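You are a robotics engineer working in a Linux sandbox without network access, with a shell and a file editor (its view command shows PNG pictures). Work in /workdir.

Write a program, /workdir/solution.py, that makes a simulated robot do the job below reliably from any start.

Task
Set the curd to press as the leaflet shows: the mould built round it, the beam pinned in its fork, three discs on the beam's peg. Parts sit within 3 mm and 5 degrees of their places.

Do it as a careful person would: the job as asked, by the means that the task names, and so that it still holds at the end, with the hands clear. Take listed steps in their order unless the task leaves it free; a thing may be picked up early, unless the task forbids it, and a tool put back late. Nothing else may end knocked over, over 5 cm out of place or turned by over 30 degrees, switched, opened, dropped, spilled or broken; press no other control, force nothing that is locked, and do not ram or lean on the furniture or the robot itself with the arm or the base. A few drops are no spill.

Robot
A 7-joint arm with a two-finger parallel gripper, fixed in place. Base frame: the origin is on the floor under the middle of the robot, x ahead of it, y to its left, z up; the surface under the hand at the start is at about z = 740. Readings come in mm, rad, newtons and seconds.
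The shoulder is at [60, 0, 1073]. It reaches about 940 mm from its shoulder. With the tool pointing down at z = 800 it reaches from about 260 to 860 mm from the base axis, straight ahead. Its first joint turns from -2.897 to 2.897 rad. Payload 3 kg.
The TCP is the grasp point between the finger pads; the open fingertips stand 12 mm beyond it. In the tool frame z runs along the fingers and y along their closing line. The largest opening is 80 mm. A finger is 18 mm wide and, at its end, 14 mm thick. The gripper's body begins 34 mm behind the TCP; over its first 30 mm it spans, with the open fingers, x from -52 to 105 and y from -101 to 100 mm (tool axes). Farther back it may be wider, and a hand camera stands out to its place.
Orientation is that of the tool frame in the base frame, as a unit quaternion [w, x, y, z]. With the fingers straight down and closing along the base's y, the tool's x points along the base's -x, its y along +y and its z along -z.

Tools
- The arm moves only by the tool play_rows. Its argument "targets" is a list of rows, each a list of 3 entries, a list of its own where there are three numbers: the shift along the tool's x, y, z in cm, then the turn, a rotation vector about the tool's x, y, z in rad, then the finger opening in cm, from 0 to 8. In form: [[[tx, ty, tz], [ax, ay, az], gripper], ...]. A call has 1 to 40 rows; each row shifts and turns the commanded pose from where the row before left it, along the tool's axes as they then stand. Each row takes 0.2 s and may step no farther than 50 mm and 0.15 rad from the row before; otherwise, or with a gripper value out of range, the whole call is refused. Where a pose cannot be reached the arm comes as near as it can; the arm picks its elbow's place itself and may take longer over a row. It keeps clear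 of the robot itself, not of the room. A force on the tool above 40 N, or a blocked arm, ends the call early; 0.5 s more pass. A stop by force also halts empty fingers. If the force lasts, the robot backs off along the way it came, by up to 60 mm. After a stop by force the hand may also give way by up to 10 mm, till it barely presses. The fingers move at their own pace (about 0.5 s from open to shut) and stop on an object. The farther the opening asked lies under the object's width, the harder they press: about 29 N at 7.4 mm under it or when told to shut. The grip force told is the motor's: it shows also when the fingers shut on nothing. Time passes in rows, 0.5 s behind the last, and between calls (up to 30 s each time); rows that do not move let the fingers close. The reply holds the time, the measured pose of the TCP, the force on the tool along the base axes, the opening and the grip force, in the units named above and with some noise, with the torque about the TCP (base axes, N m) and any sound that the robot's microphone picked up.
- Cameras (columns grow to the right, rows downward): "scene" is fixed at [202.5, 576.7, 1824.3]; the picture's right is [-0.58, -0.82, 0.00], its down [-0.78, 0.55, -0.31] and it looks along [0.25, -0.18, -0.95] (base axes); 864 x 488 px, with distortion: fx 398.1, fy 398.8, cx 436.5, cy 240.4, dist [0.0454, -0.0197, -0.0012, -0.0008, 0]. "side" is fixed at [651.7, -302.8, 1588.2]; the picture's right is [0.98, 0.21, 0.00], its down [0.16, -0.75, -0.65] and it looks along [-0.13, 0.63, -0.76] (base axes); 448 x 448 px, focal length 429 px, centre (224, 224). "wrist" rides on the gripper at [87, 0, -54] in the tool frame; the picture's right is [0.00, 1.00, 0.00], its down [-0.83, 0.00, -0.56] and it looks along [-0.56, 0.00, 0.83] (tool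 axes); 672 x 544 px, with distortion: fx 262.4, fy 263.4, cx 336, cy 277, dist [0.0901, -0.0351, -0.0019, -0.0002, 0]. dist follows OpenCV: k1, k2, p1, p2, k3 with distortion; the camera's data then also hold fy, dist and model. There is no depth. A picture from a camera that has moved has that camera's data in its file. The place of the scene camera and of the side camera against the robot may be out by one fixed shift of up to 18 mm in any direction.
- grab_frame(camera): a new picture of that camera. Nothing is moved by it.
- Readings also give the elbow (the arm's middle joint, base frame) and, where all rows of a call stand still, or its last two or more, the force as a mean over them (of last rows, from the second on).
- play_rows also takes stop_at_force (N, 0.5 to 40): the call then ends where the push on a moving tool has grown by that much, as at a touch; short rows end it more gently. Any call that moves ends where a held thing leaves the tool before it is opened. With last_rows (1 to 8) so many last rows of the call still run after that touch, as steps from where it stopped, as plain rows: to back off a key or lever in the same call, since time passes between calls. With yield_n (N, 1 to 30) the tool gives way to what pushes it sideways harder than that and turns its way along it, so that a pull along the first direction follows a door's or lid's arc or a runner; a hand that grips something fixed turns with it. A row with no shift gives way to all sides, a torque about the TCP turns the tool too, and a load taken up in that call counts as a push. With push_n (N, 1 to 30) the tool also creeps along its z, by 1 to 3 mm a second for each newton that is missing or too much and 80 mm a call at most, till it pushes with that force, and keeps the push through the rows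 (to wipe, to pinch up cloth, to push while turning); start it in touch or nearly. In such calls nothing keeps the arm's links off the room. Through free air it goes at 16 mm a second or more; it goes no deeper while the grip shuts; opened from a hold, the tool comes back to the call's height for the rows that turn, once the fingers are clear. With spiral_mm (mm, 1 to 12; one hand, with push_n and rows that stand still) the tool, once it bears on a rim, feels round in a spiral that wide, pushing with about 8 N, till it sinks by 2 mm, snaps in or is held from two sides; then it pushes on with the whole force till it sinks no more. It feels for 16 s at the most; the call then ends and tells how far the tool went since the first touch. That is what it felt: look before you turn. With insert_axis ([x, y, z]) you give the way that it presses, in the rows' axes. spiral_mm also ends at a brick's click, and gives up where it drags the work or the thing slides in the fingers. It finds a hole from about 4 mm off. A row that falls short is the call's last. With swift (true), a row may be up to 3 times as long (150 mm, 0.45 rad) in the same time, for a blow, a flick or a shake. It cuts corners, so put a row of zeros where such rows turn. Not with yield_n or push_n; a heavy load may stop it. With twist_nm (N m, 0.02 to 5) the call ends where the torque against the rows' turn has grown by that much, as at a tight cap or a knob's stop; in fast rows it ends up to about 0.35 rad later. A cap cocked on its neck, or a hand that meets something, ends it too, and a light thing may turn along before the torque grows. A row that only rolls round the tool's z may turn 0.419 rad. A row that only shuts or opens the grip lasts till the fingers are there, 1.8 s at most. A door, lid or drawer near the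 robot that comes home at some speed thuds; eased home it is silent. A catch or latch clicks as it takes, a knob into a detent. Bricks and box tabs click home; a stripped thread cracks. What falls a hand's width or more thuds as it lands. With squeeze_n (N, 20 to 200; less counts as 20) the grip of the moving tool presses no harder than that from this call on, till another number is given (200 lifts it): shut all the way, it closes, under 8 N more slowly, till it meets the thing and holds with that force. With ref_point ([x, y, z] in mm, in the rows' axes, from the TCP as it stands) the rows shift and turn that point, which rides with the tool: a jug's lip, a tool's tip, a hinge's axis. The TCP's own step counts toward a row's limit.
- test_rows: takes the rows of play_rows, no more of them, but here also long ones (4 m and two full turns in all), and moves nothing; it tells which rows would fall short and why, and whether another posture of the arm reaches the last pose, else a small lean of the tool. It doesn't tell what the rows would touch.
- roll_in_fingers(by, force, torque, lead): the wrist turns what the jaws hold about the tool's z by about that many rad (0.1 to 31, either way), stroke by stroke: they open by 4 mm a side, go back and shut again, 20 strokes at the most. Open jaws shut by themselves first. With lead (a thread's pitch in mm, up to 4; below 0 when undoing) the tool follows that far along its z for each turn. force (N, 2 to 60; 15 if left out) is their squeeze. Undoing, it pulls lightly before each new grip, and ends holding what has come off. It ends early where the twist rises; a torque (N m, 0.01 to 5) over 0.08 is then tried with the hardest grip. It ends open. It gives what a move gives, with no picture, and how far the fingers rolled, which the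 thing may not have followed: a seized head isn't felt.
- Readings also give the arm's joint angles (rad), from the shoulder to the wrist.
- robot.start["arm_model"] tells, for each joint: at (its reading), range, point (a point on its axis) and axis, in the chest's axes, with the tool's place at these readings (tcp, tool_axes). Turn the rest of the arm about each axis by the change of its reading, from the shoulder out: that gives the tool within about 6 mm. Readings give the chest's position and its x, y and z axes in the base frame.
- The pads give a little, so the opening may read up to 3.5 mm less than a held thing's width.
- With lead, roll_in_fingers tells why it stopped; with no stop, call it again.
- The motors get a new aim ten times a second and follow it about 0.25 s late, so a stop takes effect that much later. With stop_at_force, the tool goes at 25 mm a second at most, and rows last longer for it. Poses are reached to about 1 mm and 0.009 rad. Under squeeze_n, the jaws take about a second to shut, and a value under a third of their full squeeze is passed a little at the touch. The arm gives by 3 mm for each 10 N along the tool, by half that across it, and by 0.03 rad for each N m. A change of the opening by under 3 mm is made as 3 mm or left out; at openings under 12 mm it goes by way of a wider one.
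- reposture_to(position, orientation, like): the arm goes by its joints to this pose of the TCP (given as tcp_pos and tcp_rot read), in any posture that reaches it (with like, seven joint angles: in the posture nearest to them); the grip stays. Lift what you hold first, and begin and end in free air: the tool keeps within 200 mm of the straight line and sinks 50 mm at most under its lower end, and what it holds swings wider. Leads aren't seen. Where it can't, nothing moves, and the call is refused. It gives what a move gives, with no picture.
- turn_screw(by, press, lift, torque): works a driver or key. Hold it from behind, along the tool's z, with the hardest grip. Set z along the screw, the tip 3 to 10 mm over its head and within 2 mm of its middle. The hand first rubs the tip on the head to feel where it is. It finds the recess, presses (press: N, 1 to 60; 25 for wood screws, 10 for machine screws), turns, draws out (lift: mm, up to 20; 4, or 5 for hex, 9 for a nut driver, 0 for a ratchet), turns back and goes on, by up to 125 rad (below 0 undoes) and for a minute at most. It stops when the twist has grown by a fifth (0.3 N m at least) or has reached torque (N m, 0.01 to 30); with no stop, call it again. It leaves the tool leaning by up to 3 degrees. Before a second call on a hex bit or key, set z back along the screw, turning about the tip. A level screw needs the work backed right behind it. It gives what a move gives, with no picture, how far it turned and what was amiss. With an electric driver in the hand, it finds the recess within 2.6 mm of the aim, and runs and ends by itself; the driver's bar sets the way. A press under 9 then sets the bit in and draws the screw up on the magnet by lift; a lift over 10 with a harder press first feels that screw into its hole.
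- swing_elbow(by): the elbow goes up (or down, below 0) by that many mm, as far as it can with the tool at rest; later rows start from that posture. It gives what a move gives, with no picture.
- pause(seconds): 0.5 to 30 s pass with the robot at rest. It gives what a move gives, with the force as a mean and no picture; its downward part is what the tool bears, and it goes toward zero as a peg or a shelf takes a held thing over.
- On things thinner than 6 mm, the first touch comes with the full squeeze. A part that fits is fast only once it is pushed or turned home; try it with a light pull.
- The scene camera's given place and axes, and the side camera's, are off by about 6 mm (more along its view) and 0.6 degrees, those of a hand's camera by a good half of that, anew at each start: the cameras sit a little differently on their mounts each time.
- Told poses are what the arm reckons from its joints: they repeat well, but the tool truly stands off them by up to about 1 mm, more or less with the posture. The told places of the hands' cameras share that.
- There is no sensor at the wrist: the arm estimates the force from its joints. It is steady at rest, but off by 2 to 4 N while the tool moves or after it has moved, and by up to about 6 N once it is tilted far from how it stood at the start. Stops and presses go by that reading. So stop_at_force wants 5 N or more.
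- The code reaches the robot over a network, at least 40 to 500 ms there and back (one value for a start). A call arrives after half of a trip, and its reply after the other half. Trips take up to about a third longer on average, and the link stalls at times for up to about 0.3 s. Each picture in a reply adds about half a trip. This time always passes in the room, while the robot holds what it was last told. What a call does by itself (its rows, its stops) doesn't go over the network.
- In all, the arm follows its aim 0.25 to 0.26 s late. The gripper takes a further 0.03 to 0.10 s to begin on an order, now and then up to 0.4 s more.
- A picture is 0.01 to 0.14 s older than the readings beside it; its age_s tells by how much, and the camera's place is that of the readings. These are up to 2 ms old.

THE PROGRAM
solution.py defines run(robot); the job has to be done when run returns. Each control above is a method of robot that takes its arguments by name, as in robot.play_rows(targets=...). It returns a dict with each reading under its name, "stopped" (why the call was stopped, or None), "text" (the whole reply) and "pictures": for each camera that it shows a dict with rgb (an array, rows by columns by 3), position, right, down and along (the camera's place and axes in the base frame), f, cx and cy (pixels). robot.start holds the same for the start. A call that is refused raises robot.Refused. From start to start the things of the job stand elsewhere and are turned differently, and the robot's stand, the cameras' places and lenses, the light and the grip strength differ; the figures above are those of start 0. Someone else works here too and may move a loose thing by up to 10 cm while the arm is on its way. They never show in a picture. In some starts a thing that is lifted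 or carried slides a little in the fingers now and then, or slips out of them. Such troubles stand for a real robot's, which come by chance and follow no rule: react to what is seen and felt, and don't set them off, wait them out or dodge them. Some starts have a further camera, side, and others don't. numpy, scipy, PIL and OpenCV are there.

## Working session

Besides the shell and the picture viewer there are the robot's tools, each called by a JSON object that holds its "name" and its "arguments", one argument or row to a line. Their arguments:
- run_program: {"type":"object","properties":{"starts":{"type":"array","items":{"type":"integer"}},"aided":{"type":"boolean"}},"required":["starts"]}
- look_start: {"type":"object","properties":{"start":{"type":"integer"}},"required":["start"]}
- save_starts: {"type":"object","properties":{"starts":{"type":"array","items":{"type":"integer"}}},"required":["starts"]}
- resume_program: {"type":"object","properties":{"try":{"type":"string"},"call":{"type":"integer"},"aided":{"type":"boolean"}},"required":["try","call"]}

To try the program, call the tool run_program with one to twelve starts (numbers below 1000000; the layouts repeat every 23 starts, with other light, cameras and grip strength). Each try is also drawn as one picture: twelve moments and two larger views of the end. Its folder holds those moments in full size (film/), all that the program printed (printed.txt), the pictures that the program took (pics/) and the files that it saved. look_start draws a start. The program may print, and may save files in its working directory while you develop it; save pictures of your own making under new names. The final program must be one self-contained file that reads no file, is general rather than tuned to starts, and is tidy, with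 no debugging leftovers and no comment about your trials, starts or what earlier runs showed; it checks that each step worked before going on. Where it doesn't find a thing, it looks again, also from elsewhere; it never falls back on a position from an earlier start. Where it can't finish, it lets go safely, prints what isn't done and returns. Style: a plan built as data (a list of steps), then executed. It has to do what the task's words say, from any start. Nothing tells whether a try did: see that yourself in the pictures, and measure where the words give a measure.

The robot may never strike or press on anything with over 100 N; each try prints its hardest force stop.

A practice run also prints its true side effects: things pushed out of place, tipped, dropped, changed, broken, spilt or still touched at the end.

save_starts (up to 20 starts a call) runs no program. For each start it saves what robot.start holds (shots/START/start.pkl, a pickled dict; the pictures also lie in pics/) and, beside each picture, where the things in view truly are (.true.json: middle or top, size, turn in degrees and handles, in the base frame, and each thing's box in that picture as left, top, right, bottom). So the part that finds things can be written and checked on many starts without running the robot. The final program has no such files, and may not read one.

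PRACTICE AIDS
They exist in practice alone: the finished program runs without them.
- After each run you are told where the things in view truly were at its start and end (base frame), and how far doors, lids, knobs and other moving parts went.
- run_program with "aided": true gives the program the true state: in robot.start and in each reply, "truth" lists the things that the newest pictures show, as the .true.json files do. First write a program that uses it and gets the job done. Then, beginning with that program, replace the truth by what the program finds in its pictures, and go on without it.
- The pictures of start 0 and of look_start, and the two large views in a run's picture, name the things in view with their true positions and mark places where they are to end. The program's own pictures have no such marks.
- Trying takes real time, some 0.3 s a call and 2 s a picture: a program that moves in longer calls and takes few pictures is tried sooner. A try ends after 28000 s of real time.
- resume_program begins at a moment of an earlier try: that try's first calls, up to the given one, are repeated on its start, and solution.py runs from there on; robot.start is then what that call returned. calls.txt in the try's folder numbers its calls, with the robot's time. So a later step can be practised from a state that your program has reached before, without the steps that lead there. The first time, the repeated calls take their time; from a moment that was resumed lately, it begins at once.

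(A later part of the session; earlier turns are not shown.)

```bash
cd /workdir; cat src/f_plan.py src/g_room.py
```

```text
# ---------------------------------------------------------------- grips and routes

LEANS = np.radians([0, 8, -8, 16, -16, 25, -25, 35, -35, 45, -45])
COMPASS = np.linspace(0, 2 * np.pi, 16, endpoint=False)
FINGERTIPS = np.array(list(product((-9.5, 9.5), (-14.5, 14.5), [12.0])))
STEEP = np.radians(np.arange(-63, 64, 7))
SKEWS = np.radians(np.arange(-35, 36, 5))
# The room that the fingers, the gripper's body and the arm's links need at least, and would like to have (mm).
NEED, WISH = np.array([0.8, 3.0, 5.0]), np.array([3.0, 12.0, 35.0])
CARRY_ROOM, CARRY_HEIGHT = 18.0, 85.0
PLAY = 5.0  # The fingers open by this much on each side of a part.


class Grip:
    """The tool's pose in a part's frame, the width between the pads, and how little we like it."""

    def __init__(self, pose, width, cost):
        self.pose, self.width, self.cost = pose, width, cost


def pinches(width, closing, tips, way=-UP, leans=LEANS):
    """Grips that close along `closing`, with the fingertips coming along `way` as far as one of `tips`.
    A tip is x, y, z and its cost."""
    grips = []
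    for *tip, cost in tips:
        for side in (1, -1):
            axes = frame(rot=np.array([np.cross(side * closing, way), side * closing, way]).T)
            for lean in leans:
                tcp = np.array(tip) - way * (12 * np.cos(lean) + 9.5 * abs(np.sin(lean)))
                grips.append(Grip(shifted(axes @ frame(rot=lean * Y), tcp), width,
                                  cost + (2.0 if lean < 0 else 1.5) * lean ** 2))
    return grips


GRIPS = {
    BEAKER: (pinches(51, Y, [(0, 0, 26, 0), (0, 0, 33, 0.7)])
             + pinches(49, Y, [(10, 0, z, 2) for z in (22, 32)], X, STEEP)
             + pinches(46, Y, [(0, 0, 22, 2)], UP, STEEP)),
    DRAIN: (pinches(6, Y, [(x, 52, 13.8, abs(x) / 50) for x in (0, 18, -18, 36, -36, 55, -55)])
            + pinches(6, X, [(x, y, 13.8, 0.8 + abs(y) / 60) for x in (72, -72) for y in (0, 18, -18, 35, -35)])
            + pinches(6, Y, [(x, -52, 13.8, 0.6 + abs(x) / 60) for x in (26, -26, 55, -55)])
            + pinches(26, X, [(0, -68, 8.5, 1.5)])
            + pinches(26, X, [(0, -57.5, z, 3) for z in (6, 18)], Y, STEEP)),
    SHORT: (pinches(8, Y, [(x, 0, z, abs(abs(x) - 18) / 40 + (z - 41) / 20)
                           for x in (18, -18, 8, -8, 32, -32) for z in (41, 47, 54)])
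            + pinches(8, Y, [(x, 0, 55, 2) for x in (-18, -5)], X, STEEP)
            + pinches(66.2, UP, [(x, -2.4, 33.1, 2) for x in (-18, -5, 5, 18)], -Y, STEEP)),
    LONG: (pinches(8, Y, [(x, 0, 46.5, abs(x) / 20) for x in (0, 14, -14, 28, -28)])
           + pinches(8, Y, [(x, 0, 50, 2) for x in (-36, -25)], X, STEEP)
           + pinches(59.3, UP, [(x, -2.4, 29.65, 2) for x in (-30, -15, 15, 30)], -Y, STEEP)),
    CURD: (pinches(50, Y, [(x, 0, z, abs(x) / 20 + (z - 16) / 15) for x in (0, 10, -10, 20, -20) for z in (16, 23, 29)])
           + pinches(50, Y, [(x, 0, 22, 2) for x in (-10, -18)], X, STEEP)
           + pinches(43, UP, [(x, 2, 22, 2) for x in (-10, 10)], -Y, STEEP)),
    LID: ([grip for turn in np.radians([0, 22.5, -22.5, 45, -45, 67.5, -67.5, 90])
           for grip in pinches(28, flat(0, 0, 0, turn)[:3, 0], [(0, 0, 15, 0.3 * abs(turn))])]
          + pinches(54, Y, [(x, 0, 6, 3) for x in (-15, 0)], X, STEEP)
          + pinches(54, Y, [(x, 0, 14, 3) for x in (-10, 10)], UP, STEEP)),
    PEG: (pinches(21.6, Y, [(0, 0, 22, 0), (0, 0, 29, 0.6)])
          + pinches(21.6, Y, [(8.5, 0, z, 2) for z in (26, 33)], X, STEEP)
          + pinches(21.6, Y, [(0, 0, 26, 2)], UP, STEEP)
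          + pinches(PEG_H, UP, [(8.5, 0, PEG_H / 2, 4)], X, STEEP[6:-6])),
    BEAM: (pinches(16, Y, [(x, 0, z, abs(x + 85) / 90 + (z - 4) / 10) for x in range(-100, 100, 15)
                           for z in (4, 10, 15)])
           + [grip for side in (1, -1) for grip in
              pinches(BEAM_H, UP, [(x, 5 * side, BEAM_H / 2, 2 + abs(x) / 60) for x in range(-90, 91, 30)], side * Y)
              + pinches(10, X, [(BEAM_PEG_X, 6.5 * side, BEAM_H + 24, 4)], side * Y, STEEP)]),
    PIN: (pinches(18.8, X, [(0, -12.8, -7.5, 0), (0, -15, -7.5, 0.4)])
          + pinches(18.8, X, [(0, -17, 0, 2)], -Y, STEEP)),
    DISC: pinches(53, Y, [(0, 0, 2, 0), (0, 0, 5, 1), (0, 0, 7.5, 3)]),
}
ROLLING = (CURD, PEG, PIN, BEAKER)  # These roll over under a fingertip, but turn to the pads when gripped askew.
ROLLS = {SHORT: (0, 0.1, -0.1), LONG: (0, 0.1, -0.1), DRAIN: (0, 0.1, -0.1, 0.2, -0.2, 0.3, -0.3)}


def alike(kind, pose):
    """The poses in which a thing looks and works the same."""
    count = 24 if kind.round else kind.symmetry
    return [pose @ flat(0, 0, 0, 2 * np.pi * i / count) for i in range(count)]


def room_for(shape, pose, bodies, enough=30.0):
    """How far a shape is from the table and from the bodies, up to `enough`."""
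    least = min(lowest(shape, pose) - TABLE_Z, enough)
    for body in bodies:
        if least > 0:
            least = gap(shape, pose, *body, least)
    return least


def roofed(shapes, bodies):
    """Whether something hangs over the shapes, so that they cannot be lifted straight up."""
    floor = min(lowest(*shape) for shape in shapes)
    return any(gap(shape, raised(T, height), *roof, 9) < 8 for roof in bodies if lowest(*roof) > floor + 55
               for height in range(20, 260, 25) for shape, T in shapes)


def lies_over(body, shape, pose):
    """Whether a body keeps a shape from coming to a pose, or leaving it, straight up."""
    return (lowest(*body) > lowest(shape, pose) - 4
            and any(gap(shape, raised(pose, height), *body, 0) < -1.5 for height in range(0, 150, 10)))


def stances(heading):
    """(effort, turn from the heading, tool axes, corners of the shut fingertips) of ways to hold the hand down."""
    for turn, lean, roll in product(COMPASS, np.arange(-3, 8) / 8, np.arange(-3, 4) / 9):
        axes = flat(0, 0, 0, heading + turn) @ frame(rot=(roll, -lean, 0)) @ DOWN
        yield 0.5 * lean ** 2 + 2 * roll ** 2 + 0.5 * bool(lean and roll), turn, axes, apply(axes, FINGERTIPS)


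def touches(body, heading):
    """(effort, tool pose, True) of the ways to set the shut fingertips on top of a part."""
    eye, sides = body.middle + 1000 * UP, body.pose[:3, :3] * np.ptp(body.shape.bounds, axis=0)
    level = np.delete(sides, np.abs(body.pose[2, :3]).argmax(), axis=1)
    rays = body.middle + list(product((-0.45, -0.25, 0, 0.25, 0.45), repeat=2)) @ level.T - eye
    lengths = body.shape.hit(apply(inv(body.pose), eye), rays @ body.pose[:3, :3])
    spots = [eye + length * ray for length, ray in zip(lengths, rays) if np.isfinite(length)]
    for (effort, _, axes, tips), spot in product(stances(heading), spots):
        effort += 0.5 + 3 * (body.kind in ROLLING) + np.linalg.norm((spot - eye)[:2]) / 50
        yield effort, shifted(axes, spot - tips[tips[:, 2] < tips[:, 2].min() + 0.1].mean(0) + 3.5 * UP), True


def pushes(body, heading):
    """(effort, tool pose, False) of the ways to set the shut fingertips down behind a part, to push it."""
    way, P = flat(0, 0, 0, heading)[:3, 0], apply(body.pose, body.shape.points) - body.middle
    behind = body.middle + way * (P @ way).min() + UP * (P[:, 2].min() + 3)
    for (effort, turn, axes, tips), lead in product(stances(heading), (3, 14)):
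        spread = tips - tips.mean(0)
        front = tips.mean(0) + way * ((spread @ way).max() + lead) + UP * spread[:, 2].min()
        yield effort + abs(np.sin(2 * turn)) + lead / 30, shifted(axes, behind - front), False


class Move:
    """A way to take a part from the pose `source` to the pose `goal`: it is gripped at `pick`, from `opening`."""

    def __init__(self, cost=np.inf, grip=None, source=None, pick=None, opening=0.0, goal=None):
        self.cost, self.grip, self.source, self.pick, self.opening, self.goal = cost, grip, source, pick, opening, goal


class Planner:
    """Finds poses and ways that the arm can take without touching anything."""

    def __init__(self, linkage):
        self.linkage = linkage

    def link_room(self, angles, bodies):
        centres, radii = self.linkage.links(angles)
        floor = (centres[:, 2] - radii).min() - WISH[2]
        tall = [body for body in bodies if body.middle[2] + body.shape.radius > floor]
        distances = [centres[:, 2] - TABLE_Z] + [shape.depth(apply(inv(T), centres), solid=True) for shape, T in tall]
        return (np.min(distances, 0) - radii).min()

    def cost(self, tool, opening, bodies):
        """How awkward it is to come down to a pose from above; inf if it cannot be done."""
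        if tool[2, 2] > -0.3 or abs(tool[2, 1]) > 0.35 or not self.linkage.may_reach(tool):
            return np.inf
        rooms = WISH.copy()
        for i, (shape, T) in zip((1, 0, 0), hand_bodies(tool, opening)):
            rooms[i] = room_for(shape, T, bodies, rooms[i])
            if rooms[i] < NEED[i]:
                return np.inf
        if roofed(hand_bodies(tool, 80), bodies):
            return np.inf
        postures = self.linkage.descent(tool)
        if postures is None:
            return np.inf
        rooms[2] = min(self.link_room(angles, bodies) for angles in postures[-2:])
        strain = max(self.linkage.strain(postures[end]) for end in (0, -1))
        if rooms[2] < NEED[2] or strain > 0.94:
            return np.inf
        _, bearing, _, heading = self.linkage.split(tool)[:4]
        tight = np.clip((WISH - rooms) / (WISH - NEED), 0, 1)
        return 2 * strain ** 2 + 2 * (tight ** 2).sum() + 0.04 * (heading - bearing) ** 2

    def pick(self, kind, grip, source, bodies, limit):
        """The best way to close a grip on a part. With the hand rolled, the closing pads tip the part up."""
        best, bottom = Move(limit), lowest(kind.shape, source)
        around = bodies + [Body(kind, source)]
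        for roll in ROLLS.get(kind, (0,)):
            extra = grip.cost + (roll != 0) + (roll / 0.2) ** 2
            for T in alike(kind, source) if extra < best.cost else ():
                tool = T @ grip.pose
                side = tool[:3, 1] * np.sign(roll)
                pivot = frame(np.r_[tool[:2, 3] + side[:2] * grip.width / 2, bottom])
                tip = pivot @ frame(rot=np.cross(UP, side) * abs(roll)) @ inv(pivot)
                opening = min(80, grip.width + 2 * (PLAY + (tool[2, 3] + 10 - bottom) * abs(roll)))
                if lowest(kind.shape, tip @ T) > bottom - 1.5:
                    cost = extra + self.cost(tip @ tool, opening, around)
                    if cost < best.cost:
                        best = Move(cost, grip, T, tip @ tool, opening)
        return best

    def transfer(self, kind, source, goals, bodies, run_up=np.zeros(3), limit=np.inf, grips=None):
        """The best move of a part to one of the goals, which it comes to from `run_up` beside."""
        best, grips = Move(limit), sorted(grips or GRIPS[kind], key=lambda grip: grip.cost)
        for grip in () if roofed([(kind.shape, source)], bodies) else grips:
            move = self.pick(kind, grip, source, bodies, best.cost - 0.05)
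            if move.grip:
                cost, goal = self.put(kind, grip, goals, bodies, run_up)
                if move.cost + cost < best.cost:
                    best = Move(move.cost + cost, grip, move.source, move.pick, move.opening, goal)
        return best

    def put(self, kind, grip, goals, bodies, run_up=np.zeros(3)):
        """(cost, pose) of the goal at which a part held in the grip is left most easily."""
        return min(((max(self.cost(shifted(T @ grip.pose, share * run_up), min(grip.width + 2 * PLAY, 80),
                                   bodies + [Body(kind, goal)]) for share in range(1 + run_up.any())), T)
                    for goal in goals for T in alike(kind, goal)), key=lambda pair: pair[0], default=(np.inf, None))

    def usable(self, ways, bodies):
        """The best of the (effort, tool pose, on top) that the shut fingers can be brought to."""
        rated = ((effort + 0.3 * self.cost(tool, 0, bodies), tool, on_top)
                 for effort, tool, on_top in sorted(ways, key=lambda way: way[0]))
        return list(islice((way for way in rated if np.isfinite(way[0])), 60))

    def clasp(self, body, goals, bodies):
        """The best move of a part that is held askew, between the pads' corners."""
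        grips = (Grip(nudged(grip.pose, np.r_[0, 0, 0, skew * body.pose[2, :3]]), grip.width + 20,
                      grip.cost + 6 * abs(skew)) for grip in GRIPS[body.kind] for skew in SKEWS)
        return self.transfer(body.kind, body.pose, goals, bodies, grips=grips)

    def slide(self, body, bodies, allowed):
        """(tool pose, on top, shift) with which the fingertips slide a part to an allowed place to be gripped."""
        drags, best = self.usable(touches(body, yaw_of(bodies[0].pose)), bodies + [body]), (np.inf, None, None, None)
        for heading in yaw_of(bodies[0].pose) + COMPASS:
            going = None
            for length in range(10, 170, 10):
                shift = length * flat(0, 0, 0, heading)[:3, 0]
                pose = shifted(body.pose, shift)
                if min(gap(body.shape, raised(pose, 2), *other, 1) for other in bodies) < 0 or not allowed(pose):
                    break
                if length % 30:
                    continue
                going = self.usable(pushes(body, heading), bodies + [body]) + drags if going is None else going
                going = [way for way in going if np.isfinite(self.cost(shifted(way[1], shift), 0, bodies))]
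                if not going:
                    break
                effort, *way = min(((effort + 3 * on_top * max(unit(shift) @ tool[:3, 2], 0), tool, on_top)
                                    for effort, tool, on_top in going), key=lambda way: way[0])
                for grip in () if roofed([(body.shape, pose)], bodies) else GRIPS[body.kind]:
                    move = self.pick(body.kind, grip, pose, bodies, best[0] - effort - length / 100 - 0.05)
                    if move.grip:
                        best = (move.cost + effort + length / 100, *way, shift)
        return best[1:]

    def free(self, tool, opening, bodies, load=None):
        """Whether the tool, with the (shape, pose in the tool's frame) it carries, can pass through this pose."""
        shapes = ([(load[0], tool @ load[1])] if load else []) + hand_bodies(tool, opening)
        if any(lowest(*shape) < TABLE_Z + CARRY_HEIGHT or room_for(*shape, bodies, CARRY_ROOM) < CARRY_ROOM
               for shape in shapes):
            return False
        angles = self.linkage.posture(tool)
        return angles is not None and self.linkage.strain(angles) < 1 and self.link_room(angles, bodies) > CARRY_ROOM

    def clear_above(self, tool, *setting):
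        """The lowest free pose straight above the tool."""
        poses = (raised(tool, height) for height in range(0, 300, 15))
        return next((T for T in poses if self.free(T, *setting)), raised(tool, 90))

    def highest(self, tool, z, *setting):
        """The highest free pose straight above the tool, up to the height z."""
        poses = (raised(tool, height) for height in np.arange(z - tool[2, 3], 0, -10))
        return next((T for T in poses if self.free(T, *setting)), tool)

    def route(self, start, end, *setting):
        """Poses that lead up, across at the lowest height that is free, and down to the end.
        Where that is out of reach, the arm draws in and holds the tool upright on its way."""
        first, last = self.clear_above(start, *setting), self.clear_above(end, *setting)
        for radius in (None, 560, 440):
            for z in np.arange(max(first[2, 3], last[2, 3]), TABLE_Z + 500, 20.0):
                drawn_in = [self.linkage.drawn_in(T, radius, z) for T in (start, end) if radius]
                stops = [self.highest(first, z, *setting), *drawn_in, self.highest(last, z, *setting)]
                across = [T for a, b in zip(stops, stops[1:]) for T in self.linkage.swing(a, b)]
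                if all(self.free(T, *setting) for T in across[:-1:3] + across[1:-1:3] + across[2:-1:3]):
                    up, down = straight(start, stops[0], 25), straight(stops[-1], end, 25)
                    return up + up[-1:] + across + across[-1:] + down
        raise Trouble("there is no free way for the arm")


# ---------------------------------------------------------------- what is where

KIT = ((BEAM, 1), (DRAIN, 1), (RACK, 1), (REST, 1), (LID, 1), (CURD, 1), (BEAKER, 1), (DISC, 3), (PEG, 1))
FOUND = {CURD: 0.6, BEAKER: 0.3, DISC: 0.55, BEAM: 0.52}
YAWS = (0, 0.018, -0.018, 0.036, -0.036)
ROUND_ABOUT = (2.9, 2.0, 1.0, 0, -0.7, -1.4)
ANCHOR, SWING = (1.0, 1.0, 0.7, 0.003, 0.003, 0.003), (0.4, 0.3, 0.3, 0.003, 0.01, 0.01)


def found(kind, score):
    return score > FOUND.get(kind, 0.42)


def camera_over(point, heading, tilt, away):
    """The tool pose from which the camera looks at a point, tilted from straight down toward `heading`."""
    camera = flat(*point, heading) @ frame(rot=-tilt * Y) @ DOWN @ flat(0, 0, -away, np.pi / 2)
    return camera @ inv(CAMERA)


def without(bodies, *some):
    return [body for body in bodies if body not in some]


def built_from(kind, bodies):
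    """The built thing of a kind, and all that was built after it."""
    built = [body for body in bodies if body.built]
    return built[[body.kind for body in built].index(kind):]


class Room:
    """The things on the table as the hand camera has shown them, and the arm's way among them."""

    def __init__(self, robot):
        self.robot, self.arm = robot, Arm(robot)
        self.planner = Planner(self.arm.linkage)
        self.bodies, self.lost, self.mount, self.table, self.rim = [], [], np.eye(4), None, None
        self.held, self.in_hand, self.skew, self.biases = None, np.eye(4), np.eye(4), []

    def others(self, *bodies):
        return without(self.bodies, *bodies)

    def setting(self):
        """What the planner has to mind on a way: the opening, the things around and the load."""
        return self.arm.opening, self.others(self.held), self.held and (self.held.shape, self.in_hand)

    def travel(self, target):
        """Go round all things to a pose. An arm that has twisted itself first goes high up and starts afresh."""
        arm = self.arm
        for _ in range(2):
            if twist(arm.angles) > 1:
                top = arm.linkage.drawn_in(arm.aim, 560, TABLE_Z + 400)
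                arm.follow(self.planner.route(arm.aim, top, *self.setting()))
                arm.reposture(top)
            arm.follow(self.planner.route(arm.aim, target, *self.setting()))
            arm.raise_elbow()
            if twist(arm.angles) <= 1:
                break
        if distance(arm.tool, target) > 3:
            arm.move(target, within=3.0)

    def look(self):
        picture = self.robot.grab_frame(camera="wrist")["pictures"]["wrist"]
        self.biases.append((told_pose(picture) @ inv(CAMERA) - self.arm.tool)[:3, 3])
        view = View(picture, self.arm.width, self.mount, self.table, np.median(self.biases, axis=0))
        self.skew = np.eye(4)
        if self.held:
            self.held.pose = view.tool @ self.in_hand
        return view

    def lever(self):
        """The beam and its discs, as far as they are built: they swing together in the play of the hinge."""
        return [body for body in self.bodies if body.built and body.kind in (BEAM, DISC)]

    def follow_lever(self, views):
        """Note how the beam has sunk under its load, or swung aside."""
        lever, hinge = self.lever(), self.bodies[0].pose @ frame(HINGE)
        if lever:
            shape, others = Group(lever, hinge), self.others(*lever)
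            fits = [refine(shape, hinge @ flat(0, 0, 0, yaw), views, others, SWING, axes=hinge) for yaw in YAWS]
            swung = max(fits, key=lambda T: support(shape, T, views, others)[0] + 0.03 * (T is fits[0]))
            for body in lever:
                body.pose = swung @ inv(hinge) @ body.pose
                if body.kind is DISC:
                    body.goal = swung @ inv(hinge) @ body.goal

    def anchor(self, view, base):
        """Correct a view by all that stands fast, and then by the base kind and what is built on that."""
        for kind in dict.fromkeys((PRESS, base)):
            parts = without(built_from(kind, self.bodies), *self.lever() * (kind is not BEAM))
            pose = parts[0].pose
            skew = pose @ inv(refine(Group(parts, pose), pose, [view], self.others(*parts), ANCHOR, (4, 3, 2, 2)))
            view.correct(skew)
            self.skew = skew @ self.skew
        if self.held:
            self.held.pose = view.tool @ self.in_hand
        return view

    def look_at(self, point, turns, away, tilts=(0.45, 0.2, 0.7, 0.0, -0.25, 0.9)):
        """Pictures of a point from as many sides as there are turns (rad), where the arm can get there."""
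        bearing, views = self.arm.linkage.polar(point)[1], []
        for turn in turns:
            poses = (camera_over(point, bearing + turn, tilt, away + more)
                     for more, tilt in product((0, 40, 80, 140), tilts))
            pose = next((T for T in poses if self.planner.free(T, self.arm.opening, self.bodies)
                         and not roofed(hand_bodies(T, 80), self.bodies)), None)
            if pose is not None:
                self.travel(pose)
                views.append(self.look())
        return views

    def table_bearings(self):
        """The first and last bearing under which the fixed camera shows table within reach."""
        view = View(self.robot.start["pictures"]["scene"])
        view.table = table_colour([view])
        bearings = np.radians(np.arange(-150, 151, 2))
        pixels = view.project(np.array([[self.arm.linkage.join(np.r_[r, bearing, TABLE_Z, 0, 0, 0, 0])[:3, 3]
                                         for r in range(250, 860, 20)] for bearing in bearings]))
        shown = bearings[((view.sample(pixels, view.colour("table")) > 0.5) & view.inside(pixels)).sum(1) > 2]
        return (shown[0], shown[-1]) if len(shown) > 20 else (bearings[30], bearings[-30])

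    def sweep(self, stops):
        """Pictures of the whole table from high above it: out along it, and back with the camera turned."""
        first, last = self.table_bearings()
        bearings = np.linspace(first + 0.2, last - 0.2, stops)
        if self.arm.linkage.polar(self.arm.tool[:3, 3])[1] > bearings.mean():
            bearings = bearings[::-1]
        views = []
        for radius, turn, tilt, order in ((645, 0, 0.3, 1), (620, np.pi / 2, 0, -1)):
            for bearing in bearings[::order]:
                point = self.arm.linkage.join(np.r_[radius, bearing, TABLE_Z, 0, 0, 0, 0])[:3, 3]
                self.travel(camera_over(point, bearing + turn, tilt, 400 / np.cos(tilt)))
                views.append(self.look())
        return views

    def search(self, views, centre=None, reach=0):
        eyes = np.array([view.eye[:2] for view in views])
        low, high = (eyes.min(0) - 450, eyes.max(0) + 450) if centre is None else (centre - reach, centre + reach)
        return Search(views, (*low[:2], *high[:2]), self.bodies)

    def survey(self):
        """Find the press, learn from it how the camera sits on the hand, and find the rest."""
        self.arm.grip(80)
        self.bodies, self.lost, views = [], [], []
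        for stops in (5, 8):
            views += self.sweep(stops)
            self.table = table_colour(views)
            for view in views:
                view.table = self.table
            for _, pose in self.search(views).candidates(PRESS, number=2):
                pose, self.mount = calibrate(PRESS.shape, pose, views, [], np.eye(4))
                if evidence(PRESS, pose, views, []) > 0.6:
                    self.bodies.append(Body(PRESS, pose, built=True))
                    return self.take_stock(views)
        raise Trouble("the press is not to be seen")

    def take_stock(self, views):
        press = self.bodies[0]
        self.bodies += [Body(LEAFLET, pose) for score, pose in self.search(views).leaflet()[:1] if score > 0.55]
        views += self.look_at(apply(press.pose, (-40, -20, PLINTH_Z)), (2.9, 1.5, 0, -1.3), 270)
        press.pose, self.mount = calibrate(PRESS.shape, press.pose, views, self.others(press), self.mount)
        search = self.search(views)
        for kind, count in KIT:
            missing = count - self.gather(search, kind, count, CONTENTS.get(kind, ()))
            self.lost += [(kind, None, CONTENTS.get(kind, ()))] * missing
        self.rim = search.table_rim()
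        press.pose, self.mount = calibrate(PRESS.shape, press.pose, views, self.others(press), self.mount)
        self.find_lost()
        return True

    def gather(self, search, kind, count, contents):
        """Add up to `count` upright things of a kind, with what they hold, to the known ones; tells how many."""
        fits, taken = search.candidates(kind, (UPRIGHT,), TABLE_Z, count + 2, contents), 0
        if not contents:
            fits = sorted((search.polish(kind, pose) for score, pose in fits if score > 0.25), key=lambda fit: -fit[0])
        for score, pose in fits:
            apart = all(distance(pose, body.pose) > 15 for body in self.bodies if body.kind is kind)
            if taken < count and apart and found(kind, score):
                taken += 1
                holder = Body(kind, pose)
                for body in [holder] + [Body(member, pose @ T, holder=holder) for member, T in contents]:
                    self.bodies.append(body)
                    search.add(body)
        return taken

    def lose(self, body):
        """Note that a thing, with what it holds, is no longer where it was."""
        inside = [other for other in self.bodies if other.holder is body]
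        self.bodies = self.others(body, *inside)
        self.lost.append((body.kind, body.middle, [(other.kind, inv(body.pose) @ other.pose) for other in inside]))

    def find_lost(self):
        self.lost = [entry for entry in self.lost if not self.find(*entry)]

    def find(self, kind, near, contents):
        """Look for a thing round the place where it was, and then all over the table; tells whether it is found."""
        best = (0.0, None)
        for close in (False,) if near is None else (True, False):
            if close:
                views = self.look_at(np.r_[near[:2], TABLE_Z + 20], ROUND_ABOUT, 300, (0.5, 0.3, 0.7, 0.1, -0.25))
                search = self.search(views, near, 150 + kind.shape.radius)
            else:
                search = self.search(self.sweep(7))
            if kind in CONTENTS:
                if self.gather(search, kind, 1, contents):
                    return True
                continue
            best = max(best, search.fallen(kind, near if close else None), key=lambda fit: fit[0])
            if best[0] > 0.68:
                break
        if found(kind, best[0]):
            self.bodies.append(Body(kind, best[1]))
        return found(kind, best[0])

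    def on_table(self, point, margin):
        return cv2.pointPolygonTest(self.rim, (float(point[0]), float(point[1])), True) > margin

    def free_spots(self, radius, bodies, near):
        """The three handiest places on the table where a thing of that radius leaves room for the hand."""
        low, high = self.rim.min(0), self.rim.max(0)
        spots = product(np.arange(low[0], high[0], 15), np.arange(low[1], high[1], 15), [TABLE_Z])
        spots = np.array([spot for spot in spots if self.on_table(spot, radius + 10)])
        spare = np.min([shape.depth(apply(inv(T), spots + height * UP), solid=True) - radius - 0.4 * height
                        for shape, T in bodies for height in (5, 50, 190)], 0)
        reach = np.array([self.arm.linkage.polar(spot)[0] for spot in spots])
        worth = np.minimum(spare, 50) - 0.25 * np.maximum(np.abs(reach - 550) - 70, 0)
        worth -= 0.02 * np.linalg.norm(spots - near, axis=1)
        worth[spare < 8] = -np.inf
        chosen = []
        while len(chosen) < 3 and np.isfinite(worth).any():
            chosen.append(spots[worth.argmax()])
            worth[np.linalg.norm(spots - chosen[-1], axis=1) < 70] = -np.inf
        return chosen
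```

```bash
cd /workdir; sed -n 1,280p src/h_job.py
```

```text
# ---------------------------------------------------------------- the plan


class Leg:
    """A stretch of a part's way in, which ends `height` mm before the part's place. Along x and y, the side by
    the fingers is dipped by `dip` (rad) and the part is shifted toward that side by `shift`. Where a rim is in
    the way, spots `grid` mm apart are tried. A `snug` leg may end at a touch, which later legs allow for.
    A `truing` leg draws the thing under the part back to where that belongs."""

    def __init__(self, height, grid=(9, 9), dip=(0, 0), shift=(0, 0), snug=False, truing=False, force=6.0):
        self.height, self.grid, self.snug, self.truing, self.force = height, grid, snug, truing, force
        self.dip, self.shift = np.array(dip), np.array(shift)

    def spots(self):
        """Where to try after a touch: the same spot, as the force reading is rough, and then round it."""
        steps = [np.arange(-int(3.3 / step), int(3.3 / step) + 1) * step for step in self.grid]
        spots = sorted(np.stack(np.meshgrid(*steps), -1).reshape(-1, 2), key=np.linalg.norm)
        return spots[:5] + spots[:21]


class Step:
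    """Bring a part of a kind to the pose `at` in the frame of the built thing of the kind `base`.
    It comes in against the z of `axes` from `rim` mm away, by its legs. `play` marks the shifts and turns
    by which it can sit off its place, and `tolerance` is how far it may (mm)."""

    def __init__(self, text, kind, base, at, rim, legs, axes=UPRIGHT, play=(1, 1, 0, 0, 0, 1), tolerance=2.3):
        self.text, self.kind, self.base, self.at, self.rim, self.legs = text, kind, base, at, rim, legs
        self.axes, self.play, self.tolerance = axes, play, tolerance

    def place(self, bodies):
        return built_from(self.base, bodies)[0].pose @ self.at

    def drift(self, bodies):
        """How far a place on the beam has swung aside with the beam."""
        base = built_from(self.base, bodies)[0]
        return ((base.pose - base.goal) @ self.at)[:3, 3] * (1, 1, 0) * (self.base is BEAM)


def corner_first(height, dip, level, grid):
    """Legs that dip one corner into an opening, slide it to the opening's corner and level the part there."""
    return [Leg(height, (2, 2), dip, (-2, -2)), Leg(height, dip=dip, shift=(1.2, 1.2), snug=True),
            Leg(level, grid, shift=(1.2, 1.2)), Leg(HOME, grid)]


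HOME = -3.5
END_FIRST = [Leg(7, (2.5, 0.5), (0.09, 0), (-1.8, 0)), Leg(7, dip=(0.09, 0), shift=(2.5, 0), snug=True),
             Leg(2.9, (0.6, 9), shift=(2.5, 0)), Leg(HOME, (0.6, 9), shift=(2.1, 0))]
SLOT_BY_SLOT = [Leg(50, (9, 0.55), (0.06, 0), (2, 0)), Leg(37, (9, 0.4), (0.06, 0)), Leg(22, (0.5, 9), (0.06, 0)),
                Leg(18, (0.5, 9)), Leg(HOME, (0.5, 0.5))]
PLAN = [
    Step("beaker into its recess", BEAKER, PRESS, flat(0, RECESS_Y, RECESS_Z), 8, [Leg(HOME, (1.6, 1.6))]),
    Step("drain board onto the plinth", DRAIN, PRESS, flat(0, 0, PLINTH_Z), 16,
         corner_first(10.5, (0.06, 0.08), 2, (1.1, 1.1))),
    *(Step(f"short board into the {side} groove", SHORT, DRAIN, flat(x, 0, GROOVE_Z, np.pi / 2), 21, END_FIRST,
           play=0) for side, x in (("inner", -GROOVE_X), ("outer", GROOVE_X))),
    Step("curd between the boards", CURD, DRAIN, flat(0, 0, FLOOR_Z), 60, [Leg(HOME, (1.5, 9))]),
    *(Step(f"long board onto the {side} slots", LONG, DRAIN, flat(0, y, FLOOR_Z), 62, SLOT_BY_SLOT, play=0)
      for side, y in (("far", SLOT_Y), ("near", -SLOT_Y))),
    Step("pressing board onto the curd", LID, DRAIN, flat(0, 0, FLOOR_Z + CURD_H), 22,
         corner_first(17.5, (0.075, 0.12), 10, (1.0, 1.0))),
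    Step("pressing peg into its socket", PEG, LID, flat(0, 0, LID_H - SPIGOT_H), 13, [Leg(HOME, (1.4, 1.4))],
         play=0),
    Step("beam into the fork", BEAM, PRESS, frame(HINGE - BEAM_HOLE), 31, [Leg(20, (9, 0.7)), Leg(-1)], tolerance=1.7),
    Step("hinge pin through fork and beam", PIN, PRESS, frame(HINGE - FORK_HALF * Y), PIN_SHANK,
         [Leg(22, (1.5, 1.5), force=12), Leg(-5, force=26)], axes=frame(rot=np.pi / 2 * X), play=0),
    *(Step(f"disc {i + 1} onto the beam's peg", DISC, BEAM, flat(BEAM_PEG_X, 0, BEAM_H + i * DISC_H),
           BEAM_PEG_H - i * DISC_H, [Leg(9, (1.5, 1.5)), Leg(HOME, (1.5, 1.5), truing=True)],
           play=(1, 1, 1, 0, 0, 0), tolerance=2.5) for i in range(3)),
]
PARK = Step("onto the table", None, PRESS, UPRIGHT, 6, [Leg(HOME, snug=True)] * 2)


# ---------------------------------------------------------------- carrying it out

GENTLE = (BEAKER, CURD)
AWKWARD = 4.0
TRIES = 10
PLAIN = 0.95
IN_HAND = (0.4, 0.4, 0.4, 0.004, 0.004, 0.004)
CREPT = (1.5, 0.4, 1.5, 0.004, 0.01, 0.004)
SWUNG = (1.5, 0.4, 1.5, 0.004, 0.03, 0.004)
SPUN = (0.7, 0.7, 1.5, 0.004, 0.004, 0.1)
SLID = (4.0, 0.5, 4.0, 0.004, 0.08, 0.004)
TURNS = np.linspace(-0.72, 0.72, 25)
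IN_PLACE = (3.0, 3.0, 2.0, 0.03, 0.03, 0.04)
TIPS = [frame(3 * UP, 0.05 * axis) for axis in (X, -X, Y, -Y)] + [frame(7 * UP)]


def lie_of(body):
    """The index of the lie that a part is nearest to."""
    return int(np.argmax([max(T[2, :3] @ lie[2, :3] for T in alike(body.kind, body.pose)) for lie in LIES[body.kind]]))


def hold_score(kind, pose, view, slack=1.5):
    """How well a view confirms a held part's pose, mostly by the edges that a slide between the pads would shift."""
    share, count = support(kind.shape, pose, [view], [], slack + 1.5 * (kind is CURD), upright=0.6, longest=6)
    return share * count / (count + 8) + 0.3 * colour_share(kind, pose, [view], [])[0]


def slid(pose, tool, sag, turn=0.0, aside=0.0):
    """The pose of a held part when it has sagged, swung and shifted between the pads."""
    return shifted(tool @ frame(rot=turn * Y) @ inv(tool) @ pose, aside * unit(np.cross(tool[:3, 1], UP)) - sag * UP)


def near_fits(kind, pose, view):
    """Fits of a held part that has crept a little, or spun about its round handle."""
    def fit(start, spread, axes=view.tool, prior=None):
        return refine(kind.shape, start, [view], [], spread, (4, 3, 2, 2), axes, prior)

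    fits = [fit(shifted(pose, by * view.pose[:3, 1]), CREPT, prior=pose) for by in (-3.6, -2.4, -1.2, 0, 1.2, 2.4)]
    fits += [fit(slid(pose, view.tool, sag), CREPT) for sag in (2, 4, 6, 8)]
    fits += [fit(slid(pose, view.tool, *way), SWUNG) for way in product((0, 3), (-0.1, -0.05, 0.05, 0.1))]
    if kind is LID:
        fits += [fit(pose @ flat(0, 0, -sag, spin), SPUN, pose) for sag in (0, 3, 6) for spin in TURNS[6:-6]]
    return fits


def far_fits(kind, pose, view):
    """Fits of a held part that has slid a long way."""
    starts = [slid(pose, view.tool, *way) for way in product(range(-3, 28, 3), TURNS, (0, -4, 4))]
    starts = sorted(starts, key=lambda T: -hold_score(kind, T, view, 4))[:12]
    return [refine(kind.shape, T, [view], [], SLID, axes=view.tool) for T in starts]


def seat_in_hand(kind, pose, view, searches, plain):
    """(score, pose) of a held part, searched for until its score is plain. The less it has moved, the likelier."""
    def worth(fit):
        shift = apply(fit - pose, kind.shape.centre)
        moved = np.hypot(np.linalg.norm(shift[:2]), max(shift[2], -0.4 * shift[2]))
        moved += 40 * np.linalg.norm(offset(fit, pose)[3:])
        return hold_score(kind, fit, view) - min(0.025 * moved, 0.12 + 0.005 * moved)

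    best = refine(kind.shape, pose, [view], [], IN_HAND, (3, 2, 2), view.tool)
    for search in searches:
        if hold_score(kind, best, view) < plain:
            best = max([best] + search(kind, pose, view), key=worth)
    return hold_score(kind, best, view), best


def sits(body, pose, tolerance, turn):
    """Whether a pose is within a tolerance (mm) and a turn (rad) of a part's goal."""
    spot = BEAM_HOLE if body.kind is BEAM else body.shape.centre
    miss = (apply(pose, spot) - apply(body.goal, spot)) * (1, 1, 0.7)
    return np.linalg.norm(miss) < tolerance and np.linalg.norm(offset(pose, body.goal)[3:]) < turn


class Job:
    """Carries out steps. `part` is the thing being reached for, `origin` where it was taken from,
    and `glance` the last view of it in the hand with how plain that was."""

    def __init__(self, robot):
        self.room, self.part, self.origin, self.glance = Room(robot), None, None, None
        self.arm, self.planner = self.room.arm, self.room.planner

    # ---- choosing what to do

    def undone(self, steps):
        return [step for step in steps if all(body.built is not step for body in self.room.bodies)]

    def direct(self, step, bodies):
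        """The part and the move that take a step most easily; the move has no grip if none does."""
        goal, options = step.place(bodies), []
        run_up = (goal @ step.axes)[:3, 2] * step.rim * (step.axes is not UPRIGHT)
        for body in bodies:
            if body.kind is step.kind and not body.built:
                limit = min((move.cost for _, move in options), default=np.inf)
                move = self.planner.transfer(body.kind, body.pose, [goal], without(bodies, body), run_up, limit)
                options.append((body, move))
        if not options:
            raise Trouble(f"the {step.kind.name} is not to be seen")
        return min(options, key=lambda option: (option[1].grip is None, option[1].cost))

    def parking(self, body, lie):
        """Poses on free parts of the table in which a part can wait."""
        bodies = self.room.others(body)
        bodies += [Body(BEAM, bodies[0].pose @ frame(HINGE - BEAM_HOLE))]
        radius = np.linalg.norm(apply(lie, body.shape.points - body.shape.centre)[:, :2] - lie[:2, 3], axis=1).max()
        centred = shifted(lie, -apply(lie, body.shape.centre) * (1, 1, 0))
        turns = np.linspace(0, 2 * np.pi, 1 if body.kind.round and abs(lie[2, 2]) > 0.99 else 12, endpoint=False)
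        spots = self.room.free_spots(radius, bodies, body.middle)
        return [flat(*spot, turn) @ centred for spot, turn in product(spots, turns)]

    def detour(self, body, limit=np.inf):
        """The best move of a part to a handy place on the table: turned toward upright, or ready for that turn."""
        kind, others, lie = body.kind, self.room.others(body), lie_of(body)
        for earlier in LIES[kind][:max(lie, 1)]:
            turned = self.parking(body, earlier)
            move = self.planner.transfer(kind, body.pose, turned, others, limit=limit)
            if move.grip or lie == 0:
                return move
        ready = (T for T in self.parking(body, LIES[kind][lie]) if self.planner.transfer(kind, T, turned, others).grip)
        return self.planner.transfer(kind, body.pose, list(islice(ready, 3)), others, limit=limit)

    def in_the_way(self):
        """Parts that the growing press would make hard to get at, with how hard."""
        future = {Body(body.kind, body.pose, body.built): body for body in self.room.bodies}
        bodies, hard = list(future), []
        for step in PLAN:
            body, move = self.direct(step, bodies)
            if move.cost > AWKWARD:
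                hard.append((future[body], move.cost))
            bodies = without(bodies, body) + [Body(body.kind, step.place(bodies), step)]
        return hard

    # ---- handling

    def measure(self, body, views):
        """Fit a loose part anew, provided that the newest picture still shows it there or cannot show it."""
        others = self.room.others(body)
        if support(body.shape, body.pose, views[-1:], others)[1] < 20:
            return
        score, pose = best_fit(body.kind, beside(body.pose, 4), views[-1:], others)
        if score < 0.45:
            raise Trouble(f"the {body.kind.name} is not where it was")
        same = [view for view in views if evidence(body.kind, pose, [view], others) > 0.7 * score]
        body.pose = refine(body.shape, pose, same, others, reaches=(3, 2, 2), prior=body.pose)

    def reach(self, body, tool, opening):
        """Look at a part from above and go down to a tool pose at it; tells where that pose has turned out to be."""
        room, arm, views = self.room, self.arm, []
        self.part, hold = body, inv(body.pose) @ tool
        P = apply(body.pose, body.shape.points) - tool[:3, 3]
        over = P[np.linalg.norm(P[:, :2], axis=1) < 55, 2].max(initial=-4) + 24
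        room.travel(raised(tool, over + 60))
        arm.grip(opening)
        for height in (over + 60, over):
            arm.move(raised(body.pose @ hold, height), within=2.0)
            views.append(room.look())
            self.measure(body, views)
        target = body.pose @ hold
        arm.move(raised(target, over - 6))
        if not any(arm.feel(target, 3.0, pace=3.0, force=7.0) for _ in range(3)):
            raise Trouble(f"the fingers met something beside the {body.kind.name}")
        return target

    def take(self, body, move):
        """Grip a part and draw it out."""
        room, arm = self.room, self.arm
        body.pose = self.origin = move.source
        target = self.reach(body, move.pick, move.opening)
        arm.grip(0, squeeze_n=20 if body.kind in GENTLE else 200)
        if not move.grip.width - 4 < arm.width < move.grip.width + 3:
            raise Trouble(f"the fingers did not get the {body.kind.name}")
        room.held, body.holder, body.built, arm.held_width = body, None, None, arm.width
        room.in_hand = frame((inv(arm.tool) @ target)[:3, 3] * (1, 0, 1)) @ inv(move.grip.pose)
        self.part, self.glance = None, (None, 1.0)
        self.draw_out()

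    def draw_out(self):
        """Free the held part: the pin comes out of the fork along its axis, all else upward."""
        room, arm = self.room, self.arm
        pose, hinge = arm.tool @ room.in_hand, room.bodies[0].pose @ frame(HINGE)
        if room.held.kind is PIN and distance(pose, hinge) < FORK_HALF + PIN_SHANK + 3:
            arm.move(shifted(arm.aim, -(PIN_SHANK + 8) * hinge[:3, 1]), pace=3, within=3.0)
        arm.move(raised(arm.aim, 20), pace=5, within=3.0)

    def fetch(self, body):
        """Carry a part out of a corner with the fingers askew on it; tells whether there was a way."""
        room, arm = self.room, self.arm
        move = self.planner.clasp(body, self.parking(body, LIES[body.kind][lie_of(body)]), room.others(body))
        if move.grip:
            body.pose = self.origin = move.source
            self.reach(body, move.pick, move.opening)
            arm.grip(0, squeeze_n=20)
            room.held, room.in_hand, body.holder = body, inv(move.grip.pose), None
            arm.held_width = min(grip.width for grip in GRIPS[body.kind])
            self.draw_out()
            room.travel(raised(move.goal @ move.grip.pose, 20))
            arm.feel(raised(arm.aim, -25), 0, pace=2.0)
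            self.let_go()
            self.find_again(body)
        return bool(move.grip)

    def slide(self, body):
        """Slide a part that cannot be gripped to where it can, with the shut fingertips behind it or on top of it."""
        room, arm, self.part = self.room, self.arm, body
        tool, on_top, shift = self.planner.slide(body, room.others(body), lambda pose: room.on_table(pose[:3, 3], 40))
        if tool is None:
            raise Trouble(f"there is no way to grip the {body.kind.name}")
        start = self.reach(body, raised(tool, 2 * on_top), 0)
```

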